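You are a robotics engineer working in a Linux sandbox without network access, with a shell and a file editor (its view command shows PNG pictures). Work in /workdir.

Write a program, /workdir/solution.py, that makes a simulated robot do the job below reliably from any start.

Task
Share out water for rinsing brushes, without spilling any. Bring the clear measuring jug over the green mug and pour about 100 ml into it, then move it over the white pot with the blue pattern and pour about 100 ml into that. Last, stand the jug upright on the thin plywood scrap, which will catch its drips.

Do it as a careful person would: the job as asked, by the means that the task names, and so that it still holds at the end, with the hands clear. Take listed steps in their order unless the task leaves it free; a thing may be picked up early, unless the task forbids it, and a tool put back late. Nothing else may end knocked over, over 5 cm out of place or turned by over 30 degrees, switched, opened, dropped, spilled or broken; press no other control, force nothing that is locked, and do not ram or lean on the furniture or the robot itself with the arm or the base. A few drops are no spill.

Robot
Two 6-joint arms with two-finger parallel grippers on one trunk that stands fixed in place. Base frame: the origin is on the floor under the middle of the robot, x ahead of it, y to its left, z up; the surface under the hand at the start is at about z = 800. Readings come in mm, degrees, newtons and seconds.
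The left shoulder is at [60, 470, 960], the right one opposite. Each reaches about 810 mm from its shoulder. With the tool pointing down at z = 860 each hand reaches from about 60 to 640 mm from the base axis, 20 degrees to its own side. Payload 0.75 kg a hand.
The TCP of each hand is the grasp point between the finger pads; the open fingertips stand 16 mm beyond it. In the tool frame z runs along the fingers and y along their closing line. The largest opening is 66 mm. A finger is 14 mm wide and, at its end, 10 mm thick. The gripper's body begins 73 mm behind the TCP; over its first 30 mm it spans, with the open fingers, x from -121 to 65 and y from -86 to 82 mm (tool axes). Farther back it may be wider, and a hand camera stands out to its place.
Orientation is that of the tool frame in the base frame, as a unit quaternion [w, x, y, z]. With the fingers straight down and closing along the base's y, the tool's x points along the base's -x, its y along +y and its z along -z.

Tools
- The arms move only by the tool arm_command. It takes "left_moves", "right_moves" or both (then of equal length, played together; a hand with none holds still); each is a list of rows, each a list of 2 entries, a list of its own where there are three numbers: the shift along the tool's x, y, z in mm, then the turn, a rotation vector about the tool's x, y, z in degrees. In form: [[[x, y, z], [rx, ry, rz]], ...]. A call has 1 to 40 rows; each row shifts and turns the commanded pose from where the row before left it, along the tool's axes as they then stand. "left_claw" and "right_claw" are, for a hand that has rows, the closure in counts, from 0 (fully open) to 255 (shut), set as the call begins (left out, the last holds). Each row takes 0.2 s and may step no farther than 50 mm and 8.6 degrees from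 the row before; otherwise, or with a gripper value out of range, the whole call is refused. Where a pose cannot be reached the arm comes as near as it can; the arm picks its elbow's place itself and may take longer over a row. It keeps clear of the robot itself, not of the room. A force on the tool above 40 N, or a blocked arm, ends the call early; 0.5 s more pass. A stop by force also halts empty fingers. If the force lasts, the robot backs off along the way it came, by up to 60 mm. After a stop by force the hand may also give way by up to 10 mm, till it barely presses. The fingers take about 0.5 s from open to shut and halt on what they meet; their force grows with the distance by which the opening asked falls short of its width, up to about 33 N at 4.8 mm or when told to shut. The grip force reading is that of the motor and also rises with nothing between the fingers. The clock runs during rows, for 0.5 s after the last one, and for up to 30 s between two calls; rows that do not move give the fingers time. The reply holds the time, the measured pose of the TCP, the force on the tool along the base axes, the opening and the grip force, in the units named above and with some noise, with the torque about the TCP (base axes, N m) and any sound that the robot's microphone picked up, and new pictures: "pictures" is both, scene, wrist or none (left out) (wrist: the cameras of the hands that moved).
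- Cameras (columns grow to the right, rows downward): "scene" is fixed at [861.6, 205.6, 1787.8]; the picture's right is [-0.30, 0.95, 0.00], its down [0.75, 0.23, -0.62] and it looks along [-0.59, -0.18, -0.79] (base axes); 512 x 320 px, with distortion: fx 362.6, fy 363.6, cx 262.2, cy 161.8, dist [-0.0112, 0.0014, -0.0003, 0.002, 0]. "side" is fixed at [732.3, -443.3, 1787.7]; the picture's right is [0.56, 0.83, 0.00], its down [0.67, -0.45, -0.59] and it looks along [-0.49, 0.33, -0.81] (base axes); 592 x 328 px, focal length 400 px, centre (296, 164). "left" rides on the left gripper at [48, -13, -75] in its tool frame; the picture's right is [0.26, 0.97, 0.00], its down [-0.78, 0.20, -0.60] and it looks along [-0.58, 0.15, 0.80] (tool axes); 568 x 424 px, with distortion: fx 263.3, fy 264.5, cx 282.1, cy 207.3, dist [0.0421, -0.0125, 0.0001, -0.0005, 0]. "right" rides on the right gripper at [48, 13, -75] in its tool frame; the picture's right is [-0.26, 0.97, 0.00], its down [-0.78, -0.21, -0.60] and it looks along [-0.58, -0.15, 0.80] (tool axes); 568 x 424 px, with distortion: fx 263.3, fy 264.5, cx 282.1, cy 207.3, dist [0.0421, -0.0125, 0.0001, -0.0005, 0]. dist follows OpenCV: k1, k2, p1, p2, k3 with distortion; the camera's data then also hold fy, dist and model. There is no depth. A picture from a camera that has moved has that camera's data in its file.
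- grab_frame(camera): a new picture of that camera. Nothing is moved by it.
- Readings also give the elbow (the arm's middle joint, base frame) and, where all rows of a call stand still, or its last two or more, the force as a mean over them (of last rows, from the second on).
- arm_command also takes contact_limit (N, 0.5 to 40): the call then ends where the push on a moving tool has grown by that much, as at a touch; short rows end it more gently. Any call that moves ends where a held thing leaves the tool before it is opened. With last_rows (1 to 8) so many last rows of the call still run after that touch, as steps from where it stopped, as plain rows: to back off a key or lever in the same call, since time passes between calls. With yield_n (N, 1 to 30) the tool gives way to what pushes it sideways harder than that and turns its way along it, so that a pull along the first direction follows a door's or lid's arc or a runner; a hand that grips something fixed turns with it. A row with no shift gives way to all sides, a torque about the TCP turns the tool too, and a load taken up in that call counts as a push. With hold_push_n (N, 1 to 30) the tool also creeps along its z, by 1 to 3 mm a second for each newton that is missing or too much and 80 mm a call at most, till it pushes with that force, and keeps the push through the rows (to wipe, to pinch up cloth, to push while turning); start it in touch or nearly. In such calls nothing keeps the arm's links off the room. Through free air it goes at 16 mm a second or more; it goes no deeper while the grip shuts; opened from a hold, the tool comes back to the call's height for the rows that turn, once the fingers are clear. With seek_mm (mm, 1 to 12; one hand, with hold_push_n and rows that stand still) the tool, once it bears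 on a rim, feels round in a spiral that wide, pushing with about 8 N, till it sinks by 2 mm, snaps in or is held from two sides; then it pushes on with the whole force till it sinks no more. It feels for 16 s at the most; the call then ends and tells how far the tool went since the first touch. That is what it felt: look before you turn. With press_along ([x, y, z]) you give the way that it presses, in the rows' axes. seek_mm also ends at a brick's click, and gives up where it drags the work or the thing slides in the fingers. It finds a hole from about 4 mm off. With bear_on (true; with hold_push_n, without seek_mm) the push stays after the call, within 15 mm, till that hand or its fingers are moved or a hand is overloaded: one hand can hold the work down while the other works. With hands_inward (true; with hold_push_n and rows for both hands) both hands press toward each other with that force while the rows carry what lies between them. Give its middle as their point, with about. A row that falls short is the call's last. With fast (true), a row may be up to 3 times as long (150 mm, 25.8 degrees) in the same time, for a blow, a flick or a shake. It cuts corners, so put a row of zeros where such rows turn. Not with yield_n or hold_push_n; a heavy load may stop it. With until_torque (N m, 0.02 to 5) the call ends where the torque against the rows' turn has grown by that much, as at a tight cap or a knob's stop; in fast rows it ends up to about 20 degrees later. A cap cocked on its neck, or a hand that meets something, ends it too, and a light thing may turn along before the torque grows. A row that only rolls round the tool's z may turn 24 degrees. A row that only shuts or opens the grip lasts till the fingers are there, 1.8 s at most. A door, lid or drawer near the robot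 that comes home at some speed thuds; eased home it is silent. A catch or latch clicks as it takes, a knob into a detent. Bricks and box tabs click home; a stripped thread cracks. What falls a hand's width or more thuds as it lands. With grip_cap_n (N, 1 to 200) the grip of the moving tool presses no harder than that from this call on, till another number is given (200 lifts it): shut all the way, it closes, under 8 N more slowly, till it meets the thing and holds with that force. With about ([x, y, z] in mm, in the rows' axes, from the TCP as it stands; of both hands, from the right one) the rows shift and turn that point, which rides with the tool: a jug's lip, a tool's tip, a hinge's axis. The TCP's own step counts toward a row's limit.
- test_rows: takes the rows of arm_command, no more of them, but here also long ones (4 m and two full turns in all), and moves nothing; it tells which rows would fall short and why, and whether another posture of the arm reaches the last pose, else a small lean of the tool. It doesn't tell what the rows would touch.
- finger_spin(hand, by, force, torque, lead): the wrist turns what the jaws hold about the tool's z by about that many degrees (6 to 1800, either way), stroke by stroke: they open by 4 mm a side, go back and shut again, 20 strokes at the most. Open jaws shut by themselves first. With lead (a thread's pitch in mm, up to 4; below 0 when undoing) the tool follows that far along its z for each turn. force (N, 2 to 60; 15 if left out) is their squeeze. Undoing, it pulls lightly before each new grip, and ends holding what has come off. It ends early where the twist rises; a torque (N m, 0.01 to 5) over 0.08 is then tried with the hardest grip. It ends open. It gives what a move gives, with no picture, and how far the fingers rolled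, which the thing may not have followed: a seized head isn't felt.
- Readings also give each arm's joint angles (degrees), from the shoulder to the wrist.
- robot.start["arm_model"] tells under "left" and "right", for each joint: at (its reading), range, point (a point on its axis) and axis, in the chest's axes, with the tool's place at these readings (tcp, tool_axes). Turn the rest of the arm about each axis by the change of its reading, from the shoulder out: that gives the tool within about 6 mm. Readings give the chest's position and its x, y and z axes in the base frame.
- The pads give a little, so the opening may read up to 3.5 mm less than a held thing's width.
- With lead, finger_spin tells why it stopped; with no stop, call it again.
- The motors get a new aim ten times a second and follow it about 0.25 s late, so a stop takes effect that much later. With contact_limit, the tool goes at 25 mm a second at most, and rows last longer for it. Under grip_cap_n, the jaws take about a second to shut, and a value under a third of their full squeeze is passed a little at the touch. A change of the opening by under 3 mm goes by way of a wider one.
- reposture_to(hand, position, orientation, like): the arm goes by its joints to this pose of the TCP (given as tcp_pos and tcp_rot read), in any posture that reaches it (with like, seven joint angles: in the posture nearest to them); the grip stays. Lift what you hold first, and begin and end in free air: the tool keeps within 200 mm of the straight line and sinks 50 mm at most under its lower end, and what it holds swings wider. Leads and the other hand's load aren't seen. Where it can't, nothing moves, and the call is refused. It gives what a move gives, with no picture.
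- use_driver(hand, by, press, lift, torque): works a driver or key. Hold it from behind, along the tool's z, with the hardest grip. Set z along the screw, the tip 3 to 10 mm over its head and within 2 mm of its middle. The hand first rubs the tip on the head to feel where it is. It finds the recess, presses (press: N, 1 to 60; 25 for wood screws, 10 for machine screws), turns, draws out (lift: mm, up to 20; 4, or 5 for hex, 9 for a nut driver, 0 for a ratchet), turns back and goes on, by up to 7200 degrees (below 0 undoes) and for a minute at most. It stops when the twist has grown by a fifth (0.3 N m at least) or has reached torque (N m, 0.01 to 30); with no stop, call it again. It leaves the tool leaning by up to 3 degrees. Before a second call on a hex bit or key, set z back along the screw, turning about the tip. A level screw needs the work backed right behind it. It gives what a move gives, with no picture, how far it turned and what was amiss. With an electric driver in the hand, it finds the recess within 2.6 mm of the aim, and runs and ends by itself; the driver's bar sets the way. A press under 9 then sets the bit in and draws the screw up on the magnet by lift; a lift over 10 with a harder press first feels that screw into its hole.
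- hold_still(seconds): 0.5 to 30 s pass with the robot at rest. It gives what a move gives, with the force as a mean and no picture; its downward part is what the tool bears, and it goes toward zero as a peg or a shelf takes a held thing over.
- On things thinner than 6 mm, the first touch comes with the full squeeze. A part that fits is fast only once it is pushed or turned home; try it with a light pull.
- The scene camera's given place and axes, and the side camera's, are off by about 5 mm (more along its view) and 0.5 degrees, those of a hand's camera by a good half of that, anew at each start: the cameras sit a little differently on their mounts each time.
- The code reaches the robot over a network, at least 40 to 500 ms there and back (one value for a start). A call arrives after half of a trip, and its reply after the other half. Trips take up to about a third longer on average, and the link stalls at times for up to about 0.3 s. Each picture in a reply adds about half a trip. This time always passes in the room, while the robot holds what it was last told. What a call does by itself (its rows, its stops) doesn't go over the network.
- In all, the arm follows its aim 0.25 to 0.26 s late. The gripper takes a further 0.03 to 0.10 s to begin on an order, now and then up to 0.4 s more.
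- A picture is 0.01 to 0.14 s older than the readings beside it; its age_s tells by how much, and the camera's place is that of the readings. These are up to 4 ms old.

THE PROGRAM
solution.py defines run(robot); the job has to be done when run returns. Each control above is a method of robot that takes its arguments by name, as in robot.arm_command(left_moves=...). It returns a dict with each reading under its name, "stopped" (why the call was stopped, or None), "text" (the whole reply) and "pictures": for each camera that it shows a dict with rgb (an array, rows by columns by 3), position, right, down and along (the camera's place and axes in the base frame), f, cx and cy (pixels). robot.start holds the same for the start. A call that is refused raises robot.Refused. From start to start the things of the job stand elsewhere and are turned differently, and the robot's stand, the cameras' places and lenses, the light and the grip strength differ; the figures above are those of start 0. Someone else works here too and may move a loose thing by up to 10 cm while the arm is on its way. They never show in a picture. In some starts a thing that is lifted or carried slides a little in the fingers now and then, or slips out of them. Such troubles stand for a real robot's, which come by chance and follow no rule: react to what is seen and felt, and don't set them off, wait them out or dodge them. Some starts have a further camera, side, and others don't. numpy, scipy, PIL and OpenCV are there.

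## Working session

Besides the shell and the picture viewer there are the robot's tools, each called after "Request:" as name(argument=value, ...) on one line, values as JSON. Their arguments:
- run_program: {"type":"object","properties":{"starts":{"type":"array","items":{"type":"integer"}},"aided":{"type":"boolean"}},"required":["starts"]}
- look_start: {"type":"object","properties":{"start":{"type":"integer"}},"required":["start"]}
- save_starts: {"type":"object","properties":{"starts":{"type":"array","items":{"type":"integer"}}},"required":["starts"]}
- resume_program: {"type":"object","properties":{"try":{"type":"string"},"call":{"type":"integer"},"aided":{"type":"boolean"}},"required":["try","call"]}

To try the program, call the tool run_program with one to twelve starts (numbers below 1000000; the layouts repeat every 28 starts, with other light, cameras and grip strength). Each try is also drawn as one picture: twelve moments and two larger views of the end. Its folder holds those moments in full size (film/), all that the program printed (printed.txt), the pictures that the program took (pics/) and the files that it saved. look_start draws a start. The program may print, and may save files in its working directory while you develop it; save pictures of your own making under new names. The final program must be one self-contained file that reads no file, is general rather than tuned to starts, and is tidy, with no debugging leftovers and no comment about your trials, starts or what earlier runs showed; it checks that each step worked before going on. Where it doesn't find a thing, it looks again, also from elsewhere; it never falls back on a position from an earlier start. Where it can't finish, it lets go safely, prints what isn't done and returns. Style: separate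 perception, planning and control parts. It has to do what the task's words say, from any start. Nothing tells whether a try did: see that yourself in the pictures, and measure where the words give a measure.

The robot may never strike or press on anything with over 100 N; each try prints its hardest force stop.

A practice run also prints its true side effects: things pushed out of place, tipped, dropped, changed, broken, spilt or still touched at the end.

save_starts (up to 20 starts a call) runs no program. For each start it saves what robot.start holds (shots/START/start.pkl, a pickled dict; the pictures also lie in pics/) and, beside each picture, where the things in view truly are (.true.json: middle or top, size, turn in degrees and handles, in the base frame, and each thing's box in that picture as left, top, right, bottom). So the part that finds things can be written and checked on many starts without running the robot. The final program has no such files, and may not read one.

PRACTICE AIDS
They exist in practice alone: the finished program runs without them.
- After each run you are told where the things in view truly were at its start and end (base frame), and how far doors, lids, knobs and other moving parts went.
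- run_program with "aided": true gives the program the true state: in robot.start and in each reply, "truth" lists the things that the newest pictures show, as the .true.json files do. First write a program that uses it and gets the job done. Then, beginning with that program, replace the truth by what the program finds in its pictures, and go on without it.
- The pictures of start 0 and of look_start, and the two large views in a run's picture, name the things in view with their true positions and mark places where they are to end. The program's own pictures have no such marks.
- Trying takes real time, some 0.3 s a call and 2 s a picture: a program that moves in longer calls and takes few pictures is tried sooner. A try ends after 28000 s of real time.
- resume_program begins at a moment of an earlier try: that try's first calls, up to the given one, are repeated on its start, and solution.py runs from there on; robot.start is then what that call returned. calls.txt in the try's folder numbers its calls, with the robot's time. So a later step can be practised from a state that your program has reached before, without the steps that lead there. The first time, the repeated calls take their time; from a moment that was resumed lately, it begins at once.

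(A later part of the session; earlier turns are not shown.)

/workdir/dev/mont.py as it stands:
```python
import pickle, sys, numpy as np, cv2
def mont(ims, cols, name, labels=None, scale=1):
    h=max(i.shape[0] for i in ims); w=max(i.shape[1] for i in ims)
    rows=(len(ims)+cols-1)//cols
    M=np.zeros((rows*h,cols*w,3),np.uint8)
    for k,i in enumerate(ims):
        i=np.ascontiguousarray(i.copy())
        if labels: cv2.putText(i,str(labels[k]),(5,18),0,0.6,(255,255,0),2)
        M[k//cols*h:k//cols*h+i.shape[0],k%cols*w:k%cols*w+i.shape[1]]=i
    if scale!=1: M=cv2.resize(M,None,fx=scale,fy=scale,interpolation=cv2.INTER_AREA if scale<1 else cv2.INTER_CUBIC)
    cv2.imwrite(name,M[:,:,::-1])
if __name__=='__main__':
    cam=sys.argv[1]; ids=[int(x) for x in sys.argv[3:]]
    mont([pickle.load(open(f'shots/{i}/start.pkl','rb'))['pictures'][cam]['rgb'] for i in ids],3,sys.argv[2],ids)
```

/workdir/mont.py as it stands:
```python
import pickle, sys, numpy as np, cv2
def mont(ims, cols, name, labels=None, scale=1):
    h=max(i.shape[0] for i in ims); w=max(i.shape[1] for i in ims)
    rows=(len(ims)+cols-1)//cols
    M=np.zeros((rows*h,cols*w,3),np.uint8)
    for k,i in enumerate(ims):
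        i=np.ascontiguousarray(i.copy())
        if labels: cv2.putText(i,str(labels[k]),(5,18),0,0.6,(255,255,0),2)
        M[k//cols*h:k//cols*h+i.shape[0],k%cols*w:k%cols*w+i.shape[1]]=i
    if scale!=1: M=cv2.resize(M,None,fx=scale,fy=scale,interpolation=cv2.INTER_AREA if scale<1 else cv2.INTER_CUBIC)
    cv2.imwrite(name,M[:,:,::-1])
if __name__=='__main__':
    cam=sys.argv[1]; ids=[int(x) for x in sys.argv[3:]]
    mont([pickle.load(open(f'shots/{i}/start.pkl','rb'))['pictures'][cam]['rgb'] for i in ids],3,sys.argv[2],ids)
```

```bash
cd /workdir; cat dev/y1.py; cat dev/hook.py; cat dev/e8.py; cat runs/033_start71/printed.txt | head -60
```

```text
_SHOTS=[]; _TRACE=[]
def _state(b): return dict(x=b.x.copy(),cov=b.cov.copy(),anchor=dict(b.anchor),unturned=set(b.unturned),holder=b.holder,joints=dict(b.joints),opening=dict(b.opening),volume=b.volume)
def _short(v):
    if isinstance(v,Hold): return f"{v.hand[0]}{'H' if v.widths[0]>5 else 'R'}w{v.wrist}#{HOLDS.index(v) if v in HOLDS else 'held'}{'' if v.pours else '-nopour'}"
    if isinstance(v,Leg): return f"Leg({_short(v.hold)},{v.targets},{_short(v.stand)},{v.place if v.place=='plywood' else 'spot'})"
    if isinstance(v,np.ndarray):
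        if v.shape==(4,4): return str(_r([*v[:3,3],heading(v)]))
        return str(_r(v)) if v.size<=6 else f'a{v.shape}'
    if isinstance(v,float): return f'{v:.1f}'
    if callable(v): return 'f'
    if isinstance(v,(list,tuple)): return '['+','.join(_short(x) for x in v[:6])+']'
    return str(v)
def _trace(log,obj,names,depth,extra=None):
    for n in names:
        def wrapf(n,f):
            def g(*a,**k):
                i=len(_TRACE); c0=time.process_time(); _TRACE.append(f"{len(log.calls):4d} t={_now(log):5.0f} "+'  '*depth[0]+n+'('+','.join(_short(x) for x in a)+')')
                depth[0]+=1
                try:
                    r=f(*a,**k); _TRACE[i]+=f" -> {_short(r)}" if r is not None else ''; return r
                except Exception as e:
                    _TRACE[i]+=f' !! {type(e).__name__}: {e}'; raise
                finally:
                    depth[0]-=1; _TRACE[i]+=f' [{time.process_time()-c0:.0f}s]'+(extra(n) if extra else '')
            return g
        setattr(obj,n,wrapf(n,getattr(obj,n)))
def _now(log):
    for c in log.calls[::-1]:
        if 't' in c[2]: return c[2]['t']
def _instrument(log,j):
    b=j.belief; E=j.eyes; obs=E.observe; wv=E.water_volume; pic=E.picture; depth=[0]
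    def picture(name,data,tool=None):
        p=pic(name,data,tool); p.call=len(log.calls)-1; return p
    inner={}; oh=E.observe_held
    def note(p,focus,st,s,x=''):
        _SHOTS.append(dict(kind='obs',call=p.call,name=p.name,focus=list(focus),state=st,after=_state(b),seen=s))
        _TRACE.append(f"{p.call:4d}         "+'  '*depth[0]+f"obs {p.name} "+' '.join(f"{k}:{v[0]}/{v[1]}" for k,v in s.items())+' MISSED '*any(f not in s for f in focus)+' '.join(f for f in focus if f not in s)+x)
    def observe(p,focus=(),names=EDGES):
        st=_state(b); seen=obs(p,focus,names); s={k:(round(f.share,2),round(f.expected)) for k,f in seen.items()}
        if names is EDGES: note(p,focus,st,s)
        elif 'jug' not in names: inner[p.call]=s
        return seen
    def observe_held(ps,focus=()):
        st=_state(b); g0=b.grip(); seen=oh(ps,focus); t=log.truth.get(_NAMES['jug'],{})
        x=f" | {'' if 'jug' in seen else 'NOT SEEN '}lean {float(lean(b.pose('jug'))):.1f}"+(f" true {t.get('tilt')} err {_r(apply(b.pose('jug'),np.array([[-14.3,0,72.5]]))[0]-t['centre'])}" if t else '')+f" slid {_r(to_twist(g0@inverse(b.grip())))}"
        for p in ps:
            f=b.fit(p,'jug')[0]; note(p,focus,st,{**inner[p.call],'jug':(round(f.share,2),round(f.expected))},x if p is ps[-1] else '')
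        return seen
    E.observe_held=observe_held
    def water_volume(p):
        V=wv(p); _SHOTS.append(dict(kind='level',call=p.call,name=p.name,state=_state(b),volume=V)); _TRACE.append(f"{p.call:4d}         "+'  '*depth[0]+f"water {V and round(V)}"); return V
    E.picture,E.observe,E.water_volume=picture,observe,water_volume
    def extra(n):
        if n in('pour','gauge'): return f" vol={b.volume and round(b.volume)} poured={ {k:round(v) for k,v in j.poured.items()} }"
        if n in('pick_up','serve','take_aim') and j.hold: return f" slide={_r(to_twist(inverse(j.hold.tool)@inverse(b.grip())))} w={b.opening[j.hold.hand]}"
        return ''
    _trace(log,j,'survey inspect find sight_jug draw_near pick_up let_go carry arrive gauge tip take_aim upright pour serve set_down lower withdraw post'.split(),depth,extra)
    _trace(log,j.planner,['next_leg'],depth)
def _run(log):
    j=Job(log); _instrument(log,j)
    try:
        try: j.work()
        except Lost as reason: print(f"Stopping, because {reason}.")
        j.withdraw(); j.report()
    finally:
        pickle.dump(_SHOTS,open('shots.pkl','wb')); open('trace.txt','w').write('\n'.join(_TRACE)+'\n')
        print('DBG t',_now(log),'calls',len(log.calls),'cpu',round(time.process_time()))


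# ---- development only ----
import pickle, time
_NAMES={'jug':'measuring jug','mug':'mug','pot':'flower pot','plywood':'plywood scrap'}
class _Log:
    def __init__(s,robot): s._r=robot; s.start=robot.start; s.Refused=robot.Refused; s.calls=[('start',{},robot.start)]; s.truth={}; s.take(robot.start)
    def take(s,r):
        for x in r.get('truth') or []: s.truth[x['name']]=x
    def __getattr__(s,name):
        def call(**kw):
            try: r=getattr(s._r,name)(**kw)
            except s.Refused as e:
                s.calls.append((name,kw,{'refused':str(e)})); print('REFUSED',name,str(e)[:200]); raise
            s.calls.append((name,kw,r)); s.take(r); return r
        return call
    def save(s): pickle.dump(s.calls,open('calls.pkl','wb'))
def _true(log,name):
    x=log.truth[_NAMES[name]]; off={'jug':14,'mug':19}.get(name,0); a=np.radians(x['yaw'])
    return np.array([x['centre'][0]-off*np.cos(a),x['centre'][1]-off*np.sin(a),x['yaw']+(180 if name=='jug' else 0)])
def _r(v,n=0): return np.round(np.asarray(v,float),n).tolist() if n else np.round(np.asarray(v,float)).astype(int).tolist()
def run(robot):
    log=_Log(robot)
    try: _run(log)
    finally: log.save()

def _hold(hand,wrist,side,pitch,z,depth,opening=30):
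    tool = shift(HANDLE_X, 0, z) @ turn(2, side * 90) @ turn(1, 90 + pitch) @ shift(0, 0, depth)
    return Hold(hand,wrist,tool,opening,(5,20),140,True,3)
def _run(log):
    j=Job(log); _instrument(log,j); b=j.belief; arms=j.arms
    fingers=arms.fingers; cap=[22]
    weak=abs(log.truth[_NAMES['pot']]['centre'][0]-464)<5
    def fing(hand,opening):
        if opening or weak: return fingers(hand,opening)
        arms.send(hand,[],rest=10,**{hand+'_claw':255,'grip_cap_n':cap[0]}); return b.opening[hand]
    arms.fingers=fing
    def show(h,*a):
        r=[x[2] for x in log.calls if 't' in x[2]][-1]; t=log.truth[_NAMES['jug']]
        print(*a,'jug in grip',_r(to_twist(h.tool@b.grip())[:3],1),'slide',_r(to_twist(inverse(h.tool)@inverse(b.grip()))[3:],1),'w',b.opening[h.hand],'F',r[h.hand+'_grip_force'],'tilt',t.get('tilt'),len(log.calls),flush=True)
    try:
        j.step()
        for c,z,depth,pitch in (WEAK if weak else VARIANTS):
            try:
                if 'jug' not in b.anchor: j.find('jug')
                while j.unseen: j.inspect(j.unseen.pop())
                stand=b.pose('jug'); stand=shift(*stand[:2,3],TABLE_Z)@turn(2,heading(stand))
                hs=[_hold(*w,pitch,z,depth) for w in itertools.product(HANDS,WRISTS,(-1,1))]
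                def tipped(h):
                    P=shift(0,0,140)@stand@shift(-60,0,80)@turn(1,np.arange(0,51,5.))@shift(60,0,-80)
                    return b.solve(h.hand,P@inverse(h.grip),h.wrist)
                cs=[(j.planner.stand_cost(h,stand[None])+j.planner.lift_cost(h,stand[None],0))[0]+min(3,chain_cost(tipped(h))) for h in hs]
                if np.isinf(min(cs)): print('no way',pitch); continue
                h=hs[np.argmin(cs)]; cap[0]=c; HOLDS.append(h)
                j.pick_up(h)
                if not j.hold: continue
                j.snap(h.hand); show(h,'VAR',c,z,depth,pitch,_short(h))
                path=usable_part(tipped(j.held()))
                if len(path)>4:
                    arms.follow(h.hand,path,Arms.CAREFUL); j.see_held(); show(h,'     tipped')
                    arms.follow(h.hand,path[::-1],Arms.CAREFUL); j.see_held(); show(h,'     back  ')
                j.lower(stand,'pot')
            except Trouble as e: print('T',c,z,depth,pitch,e); j.withdraw()
        j.withdraw()
    finally:
        pickle.dump(_SHOTS,open('shots.pkl','wb')); open('trace.txt','w').write('\n'.join(_TRACE)+'\n')
VARIANTS=[(22,66,1,28),(18,66,1,28),(18,66,1,22),(18,60,1,34),(18,66,1,16),(18,90,1,16),(15,66,1,28),(18,66,6,28)]
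WEAK=[(0,66,1,28),(0,66,1,22),(0,60,1,34),(0,72,1,26),(0,66,6,28),(0,80,1,22),(0,66,1,28)]
VAR 22 66 1 28 rRw-1#32 jug in grip [-1.5, 6.9, 2.0] slide [-1.3, -0.3, -3.5] w 10.7 F 18.9 tilt 4 46
VAR 18 66 1 28 rRw-1#33 jug in grip [0.4, 7.7, 0.7] slide [2.0, 0.3, -2.5] w 11.0 F 20.1 tilt 5 87
T 18 66 1 28 the jug did not come down to its stand
VAR 18 66 1 22 rRw-1#34 jug in grip [-2.0, 19.8, -6.3] slide [-33.6, 4.4, -19.2] w 16.0 F 16.6 tilt 16 135
     tipped jug in grip [-2.4, 4.7, -5.5] slide [-33.8, -0.8, -22.7] w 10.4 F 15.8 tilt 36 139
     back   jug in grip [-2.7, 8.0, -5.5] slide [-38.0, -1.0, -24.9] w 11.5 F 19.1 tilt 11 143
T 18 60 1 34 the right arm was stopped: stopped in row 18 (right hand): the held thing left the tool; the commanded pose is now the measured one
VAR 18 66 1 16 rRw-1#36 jug in grip [-0.2, 11.3, 1.2] slide [-2.2, -0.1, 0.1] w 12.0 F 19.3 tilt 9 220
     tipped jug in grip [-0.1, 11.1, 0.6] slide [-1.4, 0.2, -0.3] w 12.0 F 19.3 tilt 50 224
     back   jug in grip [-0.4, 11.8, 0.5] slide [-2.6, -0.7, -0.5] w 12.0 F 19.1 tilt 1 228
VAR 18 90 1 16 rRw-1#37 jug in grip [0.8, 10.8, 1.9] slide [-1.3, 0.1, 0.7] w 11.7 F 19.4 tilt 7 268
     tipped jug in grip [0.4, 6.3, 1.9] slide [0.0, 0.3, 0.4] w 10.9 F 15.5 tilt 46 272
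     back   jug in grip [-0.2, 10.2, 2.0] slide [-2.9, -0.4, 0.1] w 11.8 F 19.3 tilt 1 276
VAR 15 66 1 28 rRw-1#38 jug in grip [-0.4, 12.8, -2.0] slide [-14.6, 4.5, -6.7] w 12.9 F 17.3 tilt 10 316
VAR 18 66 6 28 rRw-1#39 jug in grip [0.7, 6.2, 0.6] slide [3.3, -1.1, -6.3] w 11.0 F 19.4 tilt 4 360
```

```bash
cd /workdir; head -c 9000 runs/033_start71/trace.txt; echo ......; cat dev/sc.py
```

```text
   3 t=    2 survey() [7s]
   7           obs scene mug:0.99/75 plywood:0.9/70 pot:0.96/72 jug:0.91/81
   8           obs side mug:0.8/98 plywood:0.99/70 pot:0.94/51 jug:0.92/84
   3           obs left mug:0.97/70 plywood:0.79/48
   4           obs right mug:0.92/36 jug:0.99/56
   9 t=   11 inspect(mug) -> True [1s]
   9 t=   11   post(left,[mug],f) -> True [0s]
  10           obs left mug:0.87/93 plywood:0.65/23 jug:0.82/119
  11 t=   25 inspect(plywood) -> True [0s]
  11 t=   25   post(left,[plywood],f) -> True [0s]
  12           obs left plywood:0.84/70
  13 t=   29 inspect(pot) -> True [0s]
  13 t=   29   post(right,[pot],f) -> True [0s]
  15           obs right pot:0.9/42
  16 t=   38 inspect(jug) -> True [0s]
  16 t=   38   post(right,[jug],f) -> True [0s]
  17           obs right mug:0.69/68 jug:0.79/150
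  18 t=   44 gauge() [1s] vol=290 poured={'mug': 0, 'pot': 0}
  18 t=   44   post(right,[jug],f) -> True [0s]
  19           obs right mug:0.68/88 jug:0.7/153
  19           water 290
  20 t=   48   post(right,[jug],f) -> True [0s]
  21           obs right mug:0.69/83 plywood:0.93/58 jug:0.77/137
  21           water 290
  22 t=   52 pick_up(rRw-1#32) [2s] slide=[5, -1, -5, -1, 0, -3] w=10.7
  22 t=   52   sight_jug(rRw-1#32) -> True [0s]
  22 t=   52     post(right,[jug],f) -> True [0s]
  26             obs right mug:0.89/63 plywood:0.71/24 jug:0.84/144
  27 t=   66   draw_near(rRw-1#32) -> True [1s]
  29             obs scene mug:0.97/75 plywood:0.89/70 pot:0.95/72 jug:0.87/113
  30             obs side mug:0.8/98 plywood:0.99/70 pot:0.93/51 jug:0.91/106
  31             obs right mug:0.67/78 plywood:0.83/42 jug:0.85/87
  34             obs scene mug:0.97/75 plywood:0.89/70 pot:0.95/72 jug:0.87/115
  35             obs side mug:0.82/98 plywood:0.99/70 pot:0.93/51 jug:0.91/106
  36             obs right plywood:1.0/35 jug:0.78/47
  42           obs left mug:0.95/42 plywood:0.86/70 jug:0.0/0
  43           obs scene mug:0.97/75 plywood:0.89/70 pot:0.93/72 jug:0.85/102
  44           obs side mug:0.72/98 plywood:0.99/70 pot:0.92/52 jug:0.9/85 | lean 3.9 true 4 err [-1, -1, 0] slid [4, -2, -2, -2, -1, -4]
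  46 t=  104 lower([427, -86, 800, -24],pot) [0s]
  47           obs left mug:0.95/42 plywood:0.86/70 jug:0.0/0 MISSED pot
  48           obs scene mug:0.97/75 plywood:0.89/70 pot:0.94/72 jug:0.89/111
  49           obs side mug:0.83/98 plywood:0.99/70 pot:0.92/52 jug:0.94/101 | lean 2.5 true 3 err [1, -1, 2] slid [0, -2, -2, -1, 1, -1]
  54 t=  124   let_go(rRw-1#held) [0s]
  56 t=  130 inspect(jug) -> True [0s]
  56 t=  130   post(right,[jug],f) -> True [0s]
  62           obs right mug:0.83/69 jug:0.87/134
  63 t=  145 pick_up(rRw-1#33) [2s] slide=[4, 0, -6, 2, 0, -2] w=11.0
  63 t=  145   sight_jug(rRw-1#33) -> True [1s]
  63 t=  145     post(right,[jug],f) -> True [0s]
  64             obs right mug:0.91/35 jug:0.85/133
  65 t=  150   draw_near(rRw-1#33) -> True [1s]
  70             obs scene mug:0.97/75 plywood:0.89/70 pot:0.95/72 jug:0.9/113
  71             obs side mug:0.8/98 plywood:0.99/70 pot:0.92/52 jug:0.91/106
  72             obs right mug:0.71/77 plywood:0.84/44 jug:0.81/86
  75             obs scene mug:0.99/75 plywood:0.89/70 pot:0.95/72 jug:0.88/115
  76             obs side mug:0.83/98 plywood:0.99/70 pot:0.92/52 jug:0.91/106
  77             obs right plywood:1.0/36 jug:0.83/45
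  83           obs left mug:1.0/43 plywood:0.86/70 jug:0.0/0
  84           obs scene mug:0.97/75 plywood:0.89/70 pot:0.93/72 jug:0.88/99
  85           obs side mug:0.73/98 plywood:0.99/70 pot:0.92/52 jug:0.88/83 | lean 4.3 true 4 err [-1, 0, -1] slid [3, 0, -4, 0, 0, -3]
  87 t=  192 lower([426, -85, 800, -25],pot) !! Trouble: the jug did not come down to its stand [0s]
  88           obs left mug:1.0/44 plywood:0.86/70 jug:0.0/0 MISSED pot
  89           obs scene mug:0.97/75 plywood:0.89/70 pot:0.95/72 jug:0.92/99
  90           obs side mug:0.74/98 plywood:0.99/70 pot:0.92/52 jug:0.9/81 | lean 0.3 true 0 err [-2, 1, -1] slid [0, 0, 0, 0, -1, -1]
  94 t=  206 withdraw() [1s]
  94 t=  206   carry(a(6, 6)) -> 0 [0s]
  95 t=  209   lower([450, -85, 800, -15],plywood) [0s]
  96             obs left mug:0.98/44 plywood:0.86/70 jug:0.0/0
  97             obs scene mug:0.97/75 plywood:0.89/70 pot:0.95/72 jug:0.91/112
  98             obs side mug:0.87/98 plywood:0.99/70 pot:0.93/52 jug:0.97/107 | lean 1.5 true 2 err [-1, 0, 0] slid [0, -1, 0, 0, 1, 0]
 102 t=  224     let_go(rRw-1#held) [0s]
 108 t=  240 inspect(jug) -> True [0s]
 108 t=  240   post(right,[jug],f) -> True [0s]
 110           obs right mug:0.88/60 jug:0.93/159
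 111 t=  247 pick_up(rRw-1#34) [3s] slide=[2, -2, -21, -34, 4, -19] w=16.0
 111 t=  247   sight_jug(rRw-1#34) -> True [0s]
 111 t=  247     post(right,[jug],f) -> True [0s]
 112             obs right mug:0.72/64 jug:0.83/125
 113 t=  252   draw_near(rRw-1#34) -> True [1s]
 118             obs scene mug:0.99/75 plywood:0.89/70 pot:0.94/72 jug:0.9/111
 119             obs side mug:0.86/98 plywood:0.99/70 pot:0.93/51 jug:1.0/114
 120             obs right mug:0.7/67 plywood:0.75/36 jug:0.8/65
 123             obs scene mug:0.99/75 plywood:0.89/70 pot:0.95/72 jug:0.91/118
 124             obs side mug:0.86/98 plywood:0.99/70 pot:0.92/52 jug:0.99/114
 125             obs right plywood:1.0/28 jug:0.8/60
 131           obs left mug:1.0/44 plywood:0.86/70 jug:0.0/0
 132           obs scene mug:0.97/75 plywood:0.89/70 pot:0.95/72 jug:0.93/107
 133           obs side mug:0.84/98 plywood:0.99/70 pot:0.92/52 jug:0.97/78 | lean 16.2 true 16 err [3, -3, 4] slid [0, -2, -17, -34, 3, -20]
 136         obs left mug:1.0/44 plywood:0.86/70 jug:0.0/0
 137         obs scene mug:0.97/75 plywood:0.89/70 pot:0.95/72 jug:0.74/91
 138         obs side mug:0.74/98 plywood:0.99/70 pot:0.92/52 jug:0.81/60 | lean 35.7 true 36 err [1, -1, 3] slid [-5, -1, 14, 2, -5, -3]
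 140         obs left mug:0.98/44 plywood:0.86/70 jug:0.0/0
 141         obs scene mug:0.97/75 plywood:0.89/70 pot:0.93/72 jug:0.83/95
 142         obs side plywood:0.99/70 pot:0.92/52 jug:0.88/91 | lean 12.2 true 11 err [-2, 0, 0] slid [1, 0, -3, -4, -1, -2]
 143 t=  308 lower([449, -84, 800, -15],pot) [0s]
 144           obs left mug:0.95/44 plywood:0.86/70 jug:0.0/0 MISSED pot
 145           obs scene mug:0.97/75 plywood:0.89/70 pot:0.95/72 jug:0.89/110
 146           obs side mug:0.89/98 plywood:0.99/70 pot:0.92/52 jug:0.97/93 | lean 0.3 true 1 err [-1, 1, 0] slid [0, 0, -1, 0, 1, 0]
 153 t=  328   let_go(rRw-1#held-nopour) [0s]
 155 t=  334 inspect(jug) -> True [1s]
 155 t=  334   post(right,[jug],f) -> True [0s]
 161           obs right mug:0.84/49 jug:0.89/149
 162 t=  348 pick_up(rRw-1#35) !! Trouble: the right arm was stopped: stopped in row 18 (right hand): the held thing left the tool; the commanded pose is now the measured one [1s] slide=[2, 0, -3, 0, 0, 1] w=0.5
 162 t=  348   sight_jug(rRw-1#35) -> True [0s]
 162 t=  348     post(right,[jug],f) -> True [0s]
 163             obs right mug:0.78/73 plywood:0.85/61 jug:0.88/152
 164 t=  352   draw_near(rRw-1#35) -> True [1s]
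 170             obs scene mug:0.99/75 plywood:0.89/70 pot:0.93/72 jug:0.87/110
 171             obs side mug:0.85/98 plywood:0.99/70 pot:0.92/52 jug:0.94/112
 172             obs right mug:0.72/95 plywood:0.74/39 jug:0.84/94
 175             obs scene mug:0.99/75 plywood:0.89/70 pot:0.95/72 jug:0.89/117
 176             obs side mug:0.85/98 plywood:0.99/70 pot:0.92/52 jug:0.97/114
 177             obs right jug:0.5/54
 184 t=  389 withdraw() [0s]
 188 t=  399 find(jug) [1s]
 190 t=  399   inspect(jug) -> True [1s]
 190 t=  399     post(right,[jug],f) -> True [0s]
 192             obs right mug:0.84/44 pot:0.68/30 jug:0.8/104
 193 t=  407 inspect(jug) -> True [0s]
 193 t=  407   post(right,[jug],f) -> True [0s]
 194           obs right mug:0.89/62 jug:0.79/140
 195 t=  412 pick_up(rRw-1#36) [2s] slide=[4, 0, -11, -2, 0, 0] w=12.0
 195 t=  412   sight_jug(rRw-1#36) -> True [0s]
 195 t=  412     post(right,[jug],f) -> True [0s]
 196             obs right mug:0.85/61 jug:0.83/143
 197 t=  415   draw_near(rRw-1#36) -> True [1s]
 202             obs scene mug:0.97/75 plywood:0.89/70 pot:0.95/72 jug:0.92/110
 203             obs side mug:0.83/98 plywood:0.99/70 pot:0.94/51 jug:0.91/107
 204             obs right jug:0.82/23
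 207             obs scene mug:0.97/75 plywood:0.89/70 pot:0.95/72 jug:0.9/114
 208             obs side mug:0.86/98 plywood:0.99/70 pot:0.94/51 jug:0.91/107
 209             obs right plywood:0.96/48 jug:0.75/60
 216           obs left mug:0.98/44 plywood:0.86/70 jug:0.0/0
 217           obs scene mug:0.97/75 plywood:0.89/70 pot:0.95/72 jug:0.85/102
 218           obs side mug:0.69/98 plywood:0.99/70 pot:0.94/51 jug:0.9/90 | lean 8.4 true 9 err [-1, 1, -1] slid [3, 0, -8, -1, 0, -1]
 221         obs left mug:1.0/44 plywood:0.86/70 jug:0.0/0
 222         obs scene mug:0.97/75 plywood:0.89/70 pot:0.95/72 jug:0.84/95
 223         obs side mug:0.8/98 plywood:0.99/70 pot:0.94/51 ju......
import pickle,sys,numpy as np
np.set_printoptions(suppress=True,linewidth=200,precision=1)
C=pickle.load(open(f'/workdir/runs/{sys.argv[1]}/calls.pkl','rb')); H=sys.argv[4] if len(sys.argv)>4 else 'right'
for i in range(int(sys.argv[2]),min(len(C),int(sys.argv[3]))):
    n,kw,r=C[i]
    rows=kw.get(H+'_moves',[]); m=np.array([[np.linalg.norm(a),np.linalg.norm(b)] for a,b in rows]).reshape(-1,2)
    print(i,n,{k:v for k,v in kw.items() if 'moves' not in k and k not in('position','orientation','like')},len(rows),m.max(0,initial=0),r.get('t'),np.delete(r.get(H+'_joint angles',[0]*7),2),r.get(H+'_tcp_pos'),r.get(H+'_contact_force'),r.get(H+'_grip_width'),r.get('stopped') or '',r.get('refused',''))
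```

```bash
cd /workdir/dev; python sc.py 033_start71 76 104; echo; python sc.py 033_start71 36 56; cat ../runs/032_start71/printed.txt | head -20; grep -n "come down" ../runs/032_start71/trace.txt
```

```text
76 grab_frame {'camera': 'side'} 0 [0. 0.] None [0 0 0 0 0 0] None None None  
77 arm_command {'pictures': 'wrist'} 1 [0. 0.] 171.3 [ 49.6  12.9 134.4 -25.7 -31.4  13.9] [322.7, -91.8, 894.3] [2.4, 2.1, 7.6] 30.0  
78 arm_command {} 11 [6.1 0.6] 174.4 [ 51.   19.9 127.4 -23.3 -31.4  12.7] [338.0, -61.6, 877.4] [-7.3, -11.7, 3.8] 30.0  
79 arm_command {} 9 [4.6 0.2] 176.8 [ 51.3  22.9 124.4 -22.6 -31.3  12.3] [345.1, -49.9, 868.5] [-8.2, -13.0, 4.6] 30.0  
80 arm_command {'right_claw': 255, 'grip_cap_n': 18} 10 [0. 0.] 180.7 [ 51.6  23.1 124.1 -22.2 -30.7  11.8] [345.0, -48.3, 867.3] [-4.4, -7.5, 4.1] 10.4  
81 arm_command {} 6 [2.4 0.5] 183.1 [ 51.5  23.1 124.  -22.2 -30.8  10.6] [345.9, -48.0, 868.3] [-3.0, -5.7, 1.0] 9.8  
82 arm_command {} 31 [13.8  1.4] 189.9 [ 52.7   3.5 118.2 -72.7 -10.2  62.4] [340.0, -47.4, 1004.0] [3.6, 1.4, -10.0] 11.0  
83 arm_command {'pictures': 'wrist'} 0 [0. 0.] 190.8 [ 52.7   3.5 118.1 -72.7 -10.2  62.4] [340.2, -47.2, 1004.3] [4.1, 1.9, -9.7] 11.0  
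84 grab_frame {'camera': 'scene'} 0 [0. 0.] None [0 0 0 0 0 0] None None None  
85 grab_frame {'camera': 'side'} 0 [0. 0.] None [0 0 0 0 0 0] None None None  
86 arm_command {'pictures': 'wrist'} 1 [0. 0.] 192.5 [ 52.6   3.4 117.9 -76.3 -10.1  66.1] [339.8, -47.1, 1004.7] [3.1, 2.5, -9.9] 11.0  
87 arm_command {} 18 [2.7 0.4] 196.8 [ 54.1   3.4 119.6 -43.9  -7.5  31. ] [341.8, -50.4, 1000.5] [4.7, 4.4, -2.8] 11.0  
88 arm_command {'pictures': 'wrist'} 0 [0. 0.] 197.7 [ 54.1   3.4 119.7 -43.9  -7.5  31. ] [341.6, -50.5, 1000.2] [4.5, 2.6, -2.8] 11.0  
89 grab_frame {'camera': 'scene'} 0 [0. 0.] None [0 0 0 0 0 0] None None None  
90 grab_frame {'camera': 'side'} 0 [0. 0.] None [0 0 0 0 0 0] None None None  
91 arm_command {} 11 [2.  0.2] 201.4 [ 54.    3.3 119.7 -48.8  -7.1  35.6] [341.0, -51.6, 998.3] [4.2, 5.5, -7.4] 11.0  
92 arm_command {} 8 [1.4 0.1] 203.7 [ 53.9   3.3 119.7 -48.7  -7.5  35.1] [341.5, -51.8, 999.2] [4.2, 7.6, -4.8] 11.0  
93 arm_command {} 6 [2.3 0.5] 205.5 [ 53.8   3.3 119.8 -49.9  -7.6  37.8] [341.1, -52.1, 998.6] [1.3, 3.7, -1.0] 11.0  
94 arm_command {} 16 [16.6  3.5] 209.4 [ 44.5   4.4 117.3 -89.1 -23.1  67.6] [358.1, -67.6, 1000.9] [-10.9, -11.1, -4.3] 11.1  
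95 arm_command {} 23 [7.5 1.1] 214.7 [ 44.9  19.6 123.  -46.1 -30.6  20.3] [362.3, -65.7, 890.7] [1.3, 2.1, 3.4] 11.1  
96 arm_command {'pictures': 'wrist'} 0 [0. 0.] 215.5 [ 44.9  19.6 123.  -46.1 -30.7  20.3] [362.2, -65.9, 890.4] [1.1, 1.5, 2.3] 11.1  
97 grab_frame {'camera': 'scene'} 0 [0. 0.] None [0 0 0 0 0 0] None None None  
98 grab_frame {'camera': 'side'} 0 [0. 0.] None [0 0 0 0 0 0] None None None  
99 arm_command {} 12 [2.4 0.8] 219.5 [ 44.9  22.  123.5 -42.7 -33.7  15.3] [360.7, -64.6, 878.5] [1.9, 2.9, 2.7] 11.1  
100 arm_command {} 11 [2.  0.3] 222.3 [ 44.9  23.8 123.7 -39.8 -35.4  11.6] [361.5, -65.3, 867.8] [1.1, 0.5, 5.0] 11.1  
101 arm_command {} 6 [0. 0.] 224.2 [ 44.9  23.8 123.7 -39.7 -35.5  11.3] [361.3, -65.3, 867.6] [0.9, -0.4, 2.9] 11.1  
102 arm_command {'right_claw': 139} 5 [0. 0.] 225.8 [ 44.9  23.9 123.7 -39.4 -35.9  10.1] [361.5, -64.7, 868.9] [1.1, 1.1, 3.8] 30.4  
103 arm_command {} 13 [10.4  1.1] 229.1 [ 40.5  14.1 132.9 -45.5 -37.3  13.1] [347.4, -111.1, 897.5] [8.7, 10.2, -8.4] 30.4  

36 arm_command {'pictures': 'wrist'} 1 [0. 0.] 84.0 [ 48.5  13.  134.4 -27.3 -31.7  14.4] [327.0, -95.5, 893.4] [1.8, 2.1, 7.7] 29.9  
37 arm_command {} 11 [6.1 0.5] 87.1 [ 50.7  19.7 128.  -23.5 -31.7  12.3] [338.1, -64.8, 876.4] [-6.2, -10.5, 4.4] 29.9  
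38 arm_command {} 9 [4.5 0.2] 89.5 [ 51.1  22.8 124.2 -23.9 -30.8  12.9] [346.0, -49.8, 869.3] [-7.3, -11.7, 4.8] 29.9  
39 arm_command {'right_claw': 255, 'grip_cap_n': 22} 10 [0. 0.] 93.0 [ 51.2  23.  124.  -24.  -30.8  12.3] [345.5, -49.1, 868.3] [-7.4, -8.2, 3.1] 9.9  
40 arm_command {} 6 [2.3 0.5] 94.8 [ 51.2  23.  123.9 -24.  -30.8  11.8] [345.9, -48.4, 869.1] [-6.6, -7.2, -1.6] 9.8  
41 arm_command {} 31 [13.2  1.4] 101.6 [ 52.2   3.5 117.6 -75.9 -10.8  64.5] [342.1, -46.5, 1007.4] [3.8, 0.1, -10.1] 10.7  
42 arm_command {'pictures': 'wrist'} 0 [0. 0.] 102.5 [ 52.2   3.5 117.4 -78.8 -10.8  67.7] [341.6, -46.7, 1006.9] [2.0, 0.3, -10.4] 10.7  
43 grab_frame {'camera': 'scene'} 0 [0. 0.] None [0 0 0 0 0 0] None None None  
44 grab_frame {'camera': 'side'} 0 [0. 0.] None [0 0 0 0 0 0] None None None  
45 arm_command {'pictures': 'wrist'} 1 [0. 0.] 104.5 [ 52.2   3.4 117.3 -79.2 -10.7  68. ] [341.9, -46.6, 1008.3] [3.5, 2.2, -9.1] 10.7  
46 arm_command {} 35 [7.7 0.4] 112.2 [ 53.5  18.1 125.7 -11.4 -28.7  -1.8] [346.1, -51.2, 899.4] [3.6, 2.2, 4.1] 11.1  
47 arm_command {'pictures': 'wrist'} 0 [0. 0.] 113.1 [ 53.5  18.1 125.7 -11.3 -28.8  -1.8] [346.0, -51.3, 899.1] [2.4, 2.0, 3.1] 11.1  
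48 grab_frame {'camera': 'scene'} 0 [0. 0.] None [0 0 0 0 0 0] None None None  
49 grab_frame {'camera': 'side'} 0 [0. 0.] None [0 0 0 0 0 0] None None None  
50 arm_command {} 15 [2.4 0.6] 117.6 [ 53.5  20.9 126.7 -10.9 -34.3  -5.4] [343.2, -51.1, 885.5] [2.2, 3.6, 3.4] 11.1  
51 arm_command {} 3 [2.6 0.4] 118.9 [ 53.5  21.3 126.7 -10.2 -34.4  -6.1] [344.0, -52.2, 882.5] [-0.9, 0.2, 2.8] 11.1  
52 arm_command {} 11 [2. 0.] 121.8 [ 53.5  23.  126.8 -10.  -36.5  -6.5] [343.6, -51.9, 874.1] [-0.4, -0.6, 5.5] 11.6  
53 arm_command {} 6 [2.3 0.5] 123.6 [ 54.   23.4 126.8  -9.2 -36.7  -6.2] [341.2, -50.2, 871.3] [-2.5, -0.9, 9.3] 10.7  
54 arm_command {'right_claw': 139} 5 [0. 0.] 126.3 [ 54.   23.4 126.8  -9.4 -36.7  -5.4] [340.9, -50.1, 871.2] [1.0, 0.3, 0.8] 30.3  
55 arm_command {} 13 [10.4  1.1] 129.6 [ 51.9  14.  137.2 -11.9 -37.3  -5.3] [321.7, -96.6, 891.4] [7.3, 9.2, -8.5] 30.3  
VAR 22 78 1 28 rRw-1#32 jug in grip [0.4, 4.1, 0.5] slide [0.0, -1.0, -3.4] w 9.9 F 21.2 tilt 0 46
     tipped jug in grip [0.6, 3.5, 0.6] slide [0.9, 0.2, -3.0] w 9.8 F 20.5 tilt 49 50
     back   jug in grip [0.7, 4.5, 1.1] slide [0.1, -0.8, -3.4] w 9.9 F 20.8 tilt 0 54
T 22 78 1 28 the jug did not come down to its stand
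VAR 18 78 1 28 rRw-1#33 jug in grip [-0.3, 7.9, 0.4] slide [1.3, -0.2, -1.7] w 11.2 F 18.8 tilt 5 101
     tipped jug in grip [-1.4, 6.4, 0.5] slide [2.1, -1.0, -1.7] w 10.4 F 16.9 tilt 48 105
     back   jug in grip [-0.7, 7.8, 0.7] slide [1.4, -1.3, -2.9] w 11.0 F 18.8 tilt 1 109
VAR 18 74 1 36 rRw-1#34 jug in grip [-0.5, 8.4, 0.7] slide [4.0, -0.1, -7.9] w 11.0 F 18.5 tilt 5 149
     tipped jug in grip [-0.6, 7.9, -0.2] slide [4.5, 0.2, -9.1] w 10.7 F 18.2 tilt 49 153
     back   jug in grip [-0.7, 8.9, 0.3] slide [4.4, -0.3, -9.8] w 11.4 F 18.2 tilt 1 157
T 18 68 1 44 the fingers did not close on the jug as they should
VAR 15 78 1 28 rRw-1#36 jug in grip [-0.4, 9.1, 0.6] slide [0.8, -0.1, -1.8] w 11.7 F 16.9 tilt 6 226
     tipped jug in grip [-1.0, 8.2, 0.3] slide [0.5, -0.4, -1.9] w 11.4 F 16.4 tilt 49 230
     back   jug in grip [-1.0, 9.9, 0.2] slide [-0.2, -0.8, -2.9] w 11.8 F 17.8 tilt 1 234
T 15 74 1 36 the right arm was stopped: stopped in row 20 (right hand): the held thing left the tool; the commanded pose is now the measured one
Traceback (most recent call last):
45:  54 t=  123 lower([426, -86, 800, -24],pot) !! Trouble: the jug did not come down to its stand [1s]
```

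```bash
cd /workdir; tail -22 runs/032_start71/printed.txt; tail -25 runs/032_start71/trace.txt; grep -l Traceback runs/*/printed.txt
```

```text
  File "solution.py", line 2213, in _run
    while j.unseen: j.inspect(j.unseen.pop())
                    ~~~~~~~~~^^^^^^^^^^^^^^^^
  File "solution.py", line 2146, in g
    r=f(*a,**k); _TRACE[i]+=f" -> {_short(r)}" if r is not None else ''; return r
  File "solution.py", line 1657, in inspect
    if not self.look(hand, name, lambda x: b.pose(name, x)):
           ~~~~~~~~~^^^^^^^^^^^^^^^^^^^^^^^^^^^^^^^^^^^^^^^
  File "solution.py", line 1650, in look
    return self.post(hand, [name], goal) and name in self.glance([hand], [name])
           ~~~~~~~~~^^^^^^^^^^^^^^^^^^^^
  File "solution.py", line 2146, in g
    r=f(*a,**k); _TRACE[i]+=f" -> {_short(r)}" if r is not None else ''; return r
  File "solution.py", line 1645, in post
    postures = self.planner.views(self.eyes.samples[hand], names, goal, work, level)
  File "solution.py", line 1379, in views
    point = np.mean([apply(b.pose(name), MIDDLES[name][None])[0] for name in names], 0)
                           ~~~~~~^^^^^^
  File "solution.py", line 571, in pose
    pose = self.anchor[name] @ from_twist(x[..., self.slot[name]])
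           ~~~~~~~~~~~^^^^^^
KeyError: 'jug'
 231         obs left mug:0.98/43 plywood:0.86/70 jug:0.0/0
 232         obs scene mug:0.97/75 plywood:0.89/70 pot:0.95/72 jug:0.92/100
 233         obs side plywood:0.99/70 pot:0.92/52 jug:0.92/95 | lean 1.0 true 1 err [-2, 1, -2] slid [1, 0, -2, -1, -1, -1]
 234 t=  486 lower([459, -69, 800, -18],pot) [0s]
 235           obs left mug:1.0/43 plywood:0.86/70 jug:0.0/0 MISSED pot
 236           obs scene mug:0.97/75 plywood:0.89/70 pot:0.96/72 jug:0.92/110
 237           obs side mug:0.82/98 plywood:0.99/70 pot:0.92/52 jug:0.98/103 | lean 1.5 true 2 err [0, 1, 0] slid [0, -1, -2, 0, 1, 0]
 241 t=  502   let_go(rRw-1#held) [0s]
 243 t=  508 inspect(jug) -> True [0s]
 243 t=  508   post(right,[jug],f) -> True [0s]
 249           obs right mug:0.9/70 jug:0.85/145
 250 t=  523 pick_up(rRw-1#37) !! Trouble: the right arm was stopped: stopped in row 20 (right hand): the held thing left the tool; the commanded pose is now the measured one [1s] slide=[2, 0, -3, 3, 1, 2] w=0.3
 250 t=  523   sight_jug(rRw-1#37) -> True [0s]
 250 t=  523     post(right,[jug],f) -> True [0s]
 251             obs right mug:0.85/81 jug:0.9/157
 252 t=  527   draw_near(rRw-1#37) -> True [1s]
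 257             obs scene mug:0.99/75 plywood:0.89/70 pot:0.96/72 jug:0.89/111
 258             obs side mug:0.89/98 plywood:0.99/70 pot:0.92/52 jug:0.92/108
 259             obs right mug:0.77/94 plywood:0.76/41 jug:0.84/97
 262             obs scene mug:0.99/75 plywood:0.89/70 pot:0.96/72 jug:0.87/116
 263             obs side mug:0.86/98 plywood:0.99/70 pot:0.92/52 jug:0.93/111
 264             obs right mug:0.85/66 jug:0.59/53
 273 t=  568 withdraw() [0s]
 277 t=  578 inspect(jug) !! KeyError: 'jug' [0s]
 277 t=  578   post(left,[jug],f) !! KeyError: 'jug' [0s]
runs/010_start12/printed.txt
runs/010_start17/printed.txt
runs/012_start12/printed.txt
runs/012_start17/printed.txt
runs/017_start14/printed.txt
runs/018_start17/printed.txt
runs/019_start11/printed.txt
runs/021_start12/printed.txt
runs/021_start17/printed.txt
runs/021_start4/printed.txt
runs/021_start7/printed.txt
runs/032_start71/printed.txt
```

```bash
cd /workdir/dev; cat p1.py; cat lib.py
```

```text
from lib import *
import time
src=''.join(open(f).read() for n in 'abcdefg' for f in sorted(glob.glob(f'/workdir/src/{n}_*.py')))
src=src.replace("        last = done == len(targets)","        self.total=total[done, way]\n        last = done == len(targets)")
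exec(src)
def belief(k):
    b=Belief(); t=json.load(open(f'/workdir/shots/{k}/pics/000_scene.true.json'))
    for n in EDGES:
        p=txy(t,n)
        if p is None:
            for f in glob.glob(f'/workdir/shots/{k}/pics/*.true.json'):
                p=txy(json.load(open(f)),n) if p is None else p
        b.stand(n,*p,1,1)
    b.joints={h:REST.copy() for h in HANDS}; b.opening={h:66 for h in HANDS}; b.volume=300
    return b
def plan(k):
    b=belief(k); P=Planner(b); targets=['mug','pot']; spots=[tuple(b.pose('jug')[:2,3])]; out=[]; first=None
    for _ in range(6):
        leg=P.next_leg(targets,spots,None,lambda *a:0)
        if leg is None: return np.inf,out
        first=first or P.total; h=leg.hold
        out.append(f"{h.hand[0]}{'H%d'%round(np.degrees(np.arcsin(-h.tool[2,2]))) if h.pours else 'R'}{''.join(t[0] for t in leg.targets)}")
        targets=targets[len(leg.targets):]; b.volume-=100*len(leg.targets)
        if leg.place=='plywood': return first,out
        b.stand('jug',*leg.stand[:2,3],heading(leg.stand),1,1); spots.append(leg.place)
    return first,out
if __name__=='__main__':
    RIM=[h for h in HOLDS if not h.pours]
    for ps in eval(sys.argv[1]):
        HOLDS[:]=[handle_hold(*way) for way in itertools.product(HANDS, WRISTS, (-1, 1), ps)]+RIM
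        R=[plan(k) for k in range(28)]
        print(ps,'inf',sum(np.isinf(r[0]) for r in R),'legs',sum(len(r[1]) for r in R),'cost',np.mean([r[0] for r in R if np.isfinite(r[0])]).round(2))
        print('   ',' | '.join(f"{k}:{r[0]:.1f} "+','.join(r[1]) for k,r in enumerate(R)),flush=True)
import pickle,sys,glob,json
sys.path.insert(0,'/workdir/dev')
from mont import mont
def load(*names):
    src=''.join(open(f).read() for n in names for f in sorted(glob.glob(f'/workdir/src/{n}*.py')))
    open('/workdir/tmp/_m.py','w').write(src); return compile(src,'/workdir/tmp/_m.py','exec')
NAMES={'jug':'measuring jug','mug':'mug','pot':'flower pot','plywood':'plywood scrap'}
def tthing(t,name):
    t=t['truth'] if isinstance(t,dict) and 'truth' in t else t
    t=t['things'] if isinstance(t,dict) else t
    for x in t:
        if x['name']==NAMES[name]: return x
def txy(t,name):
    import numpy as np
    x=tthing(t,name)
    if x is None: return None
    off={'jug':14,'mug':19}.get(name,0); a=np.radians(x['yaw'])
    return np.array([x['centre'][0]-off*np.cos(a),x['centre'][1]-off*np.sin(a),x['yaw']+(180 if name=='jug' else 0)])
def runlog(run): return pickle.load(open(f'/workdir/runs/{run}/log.pkl','rb'))
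```

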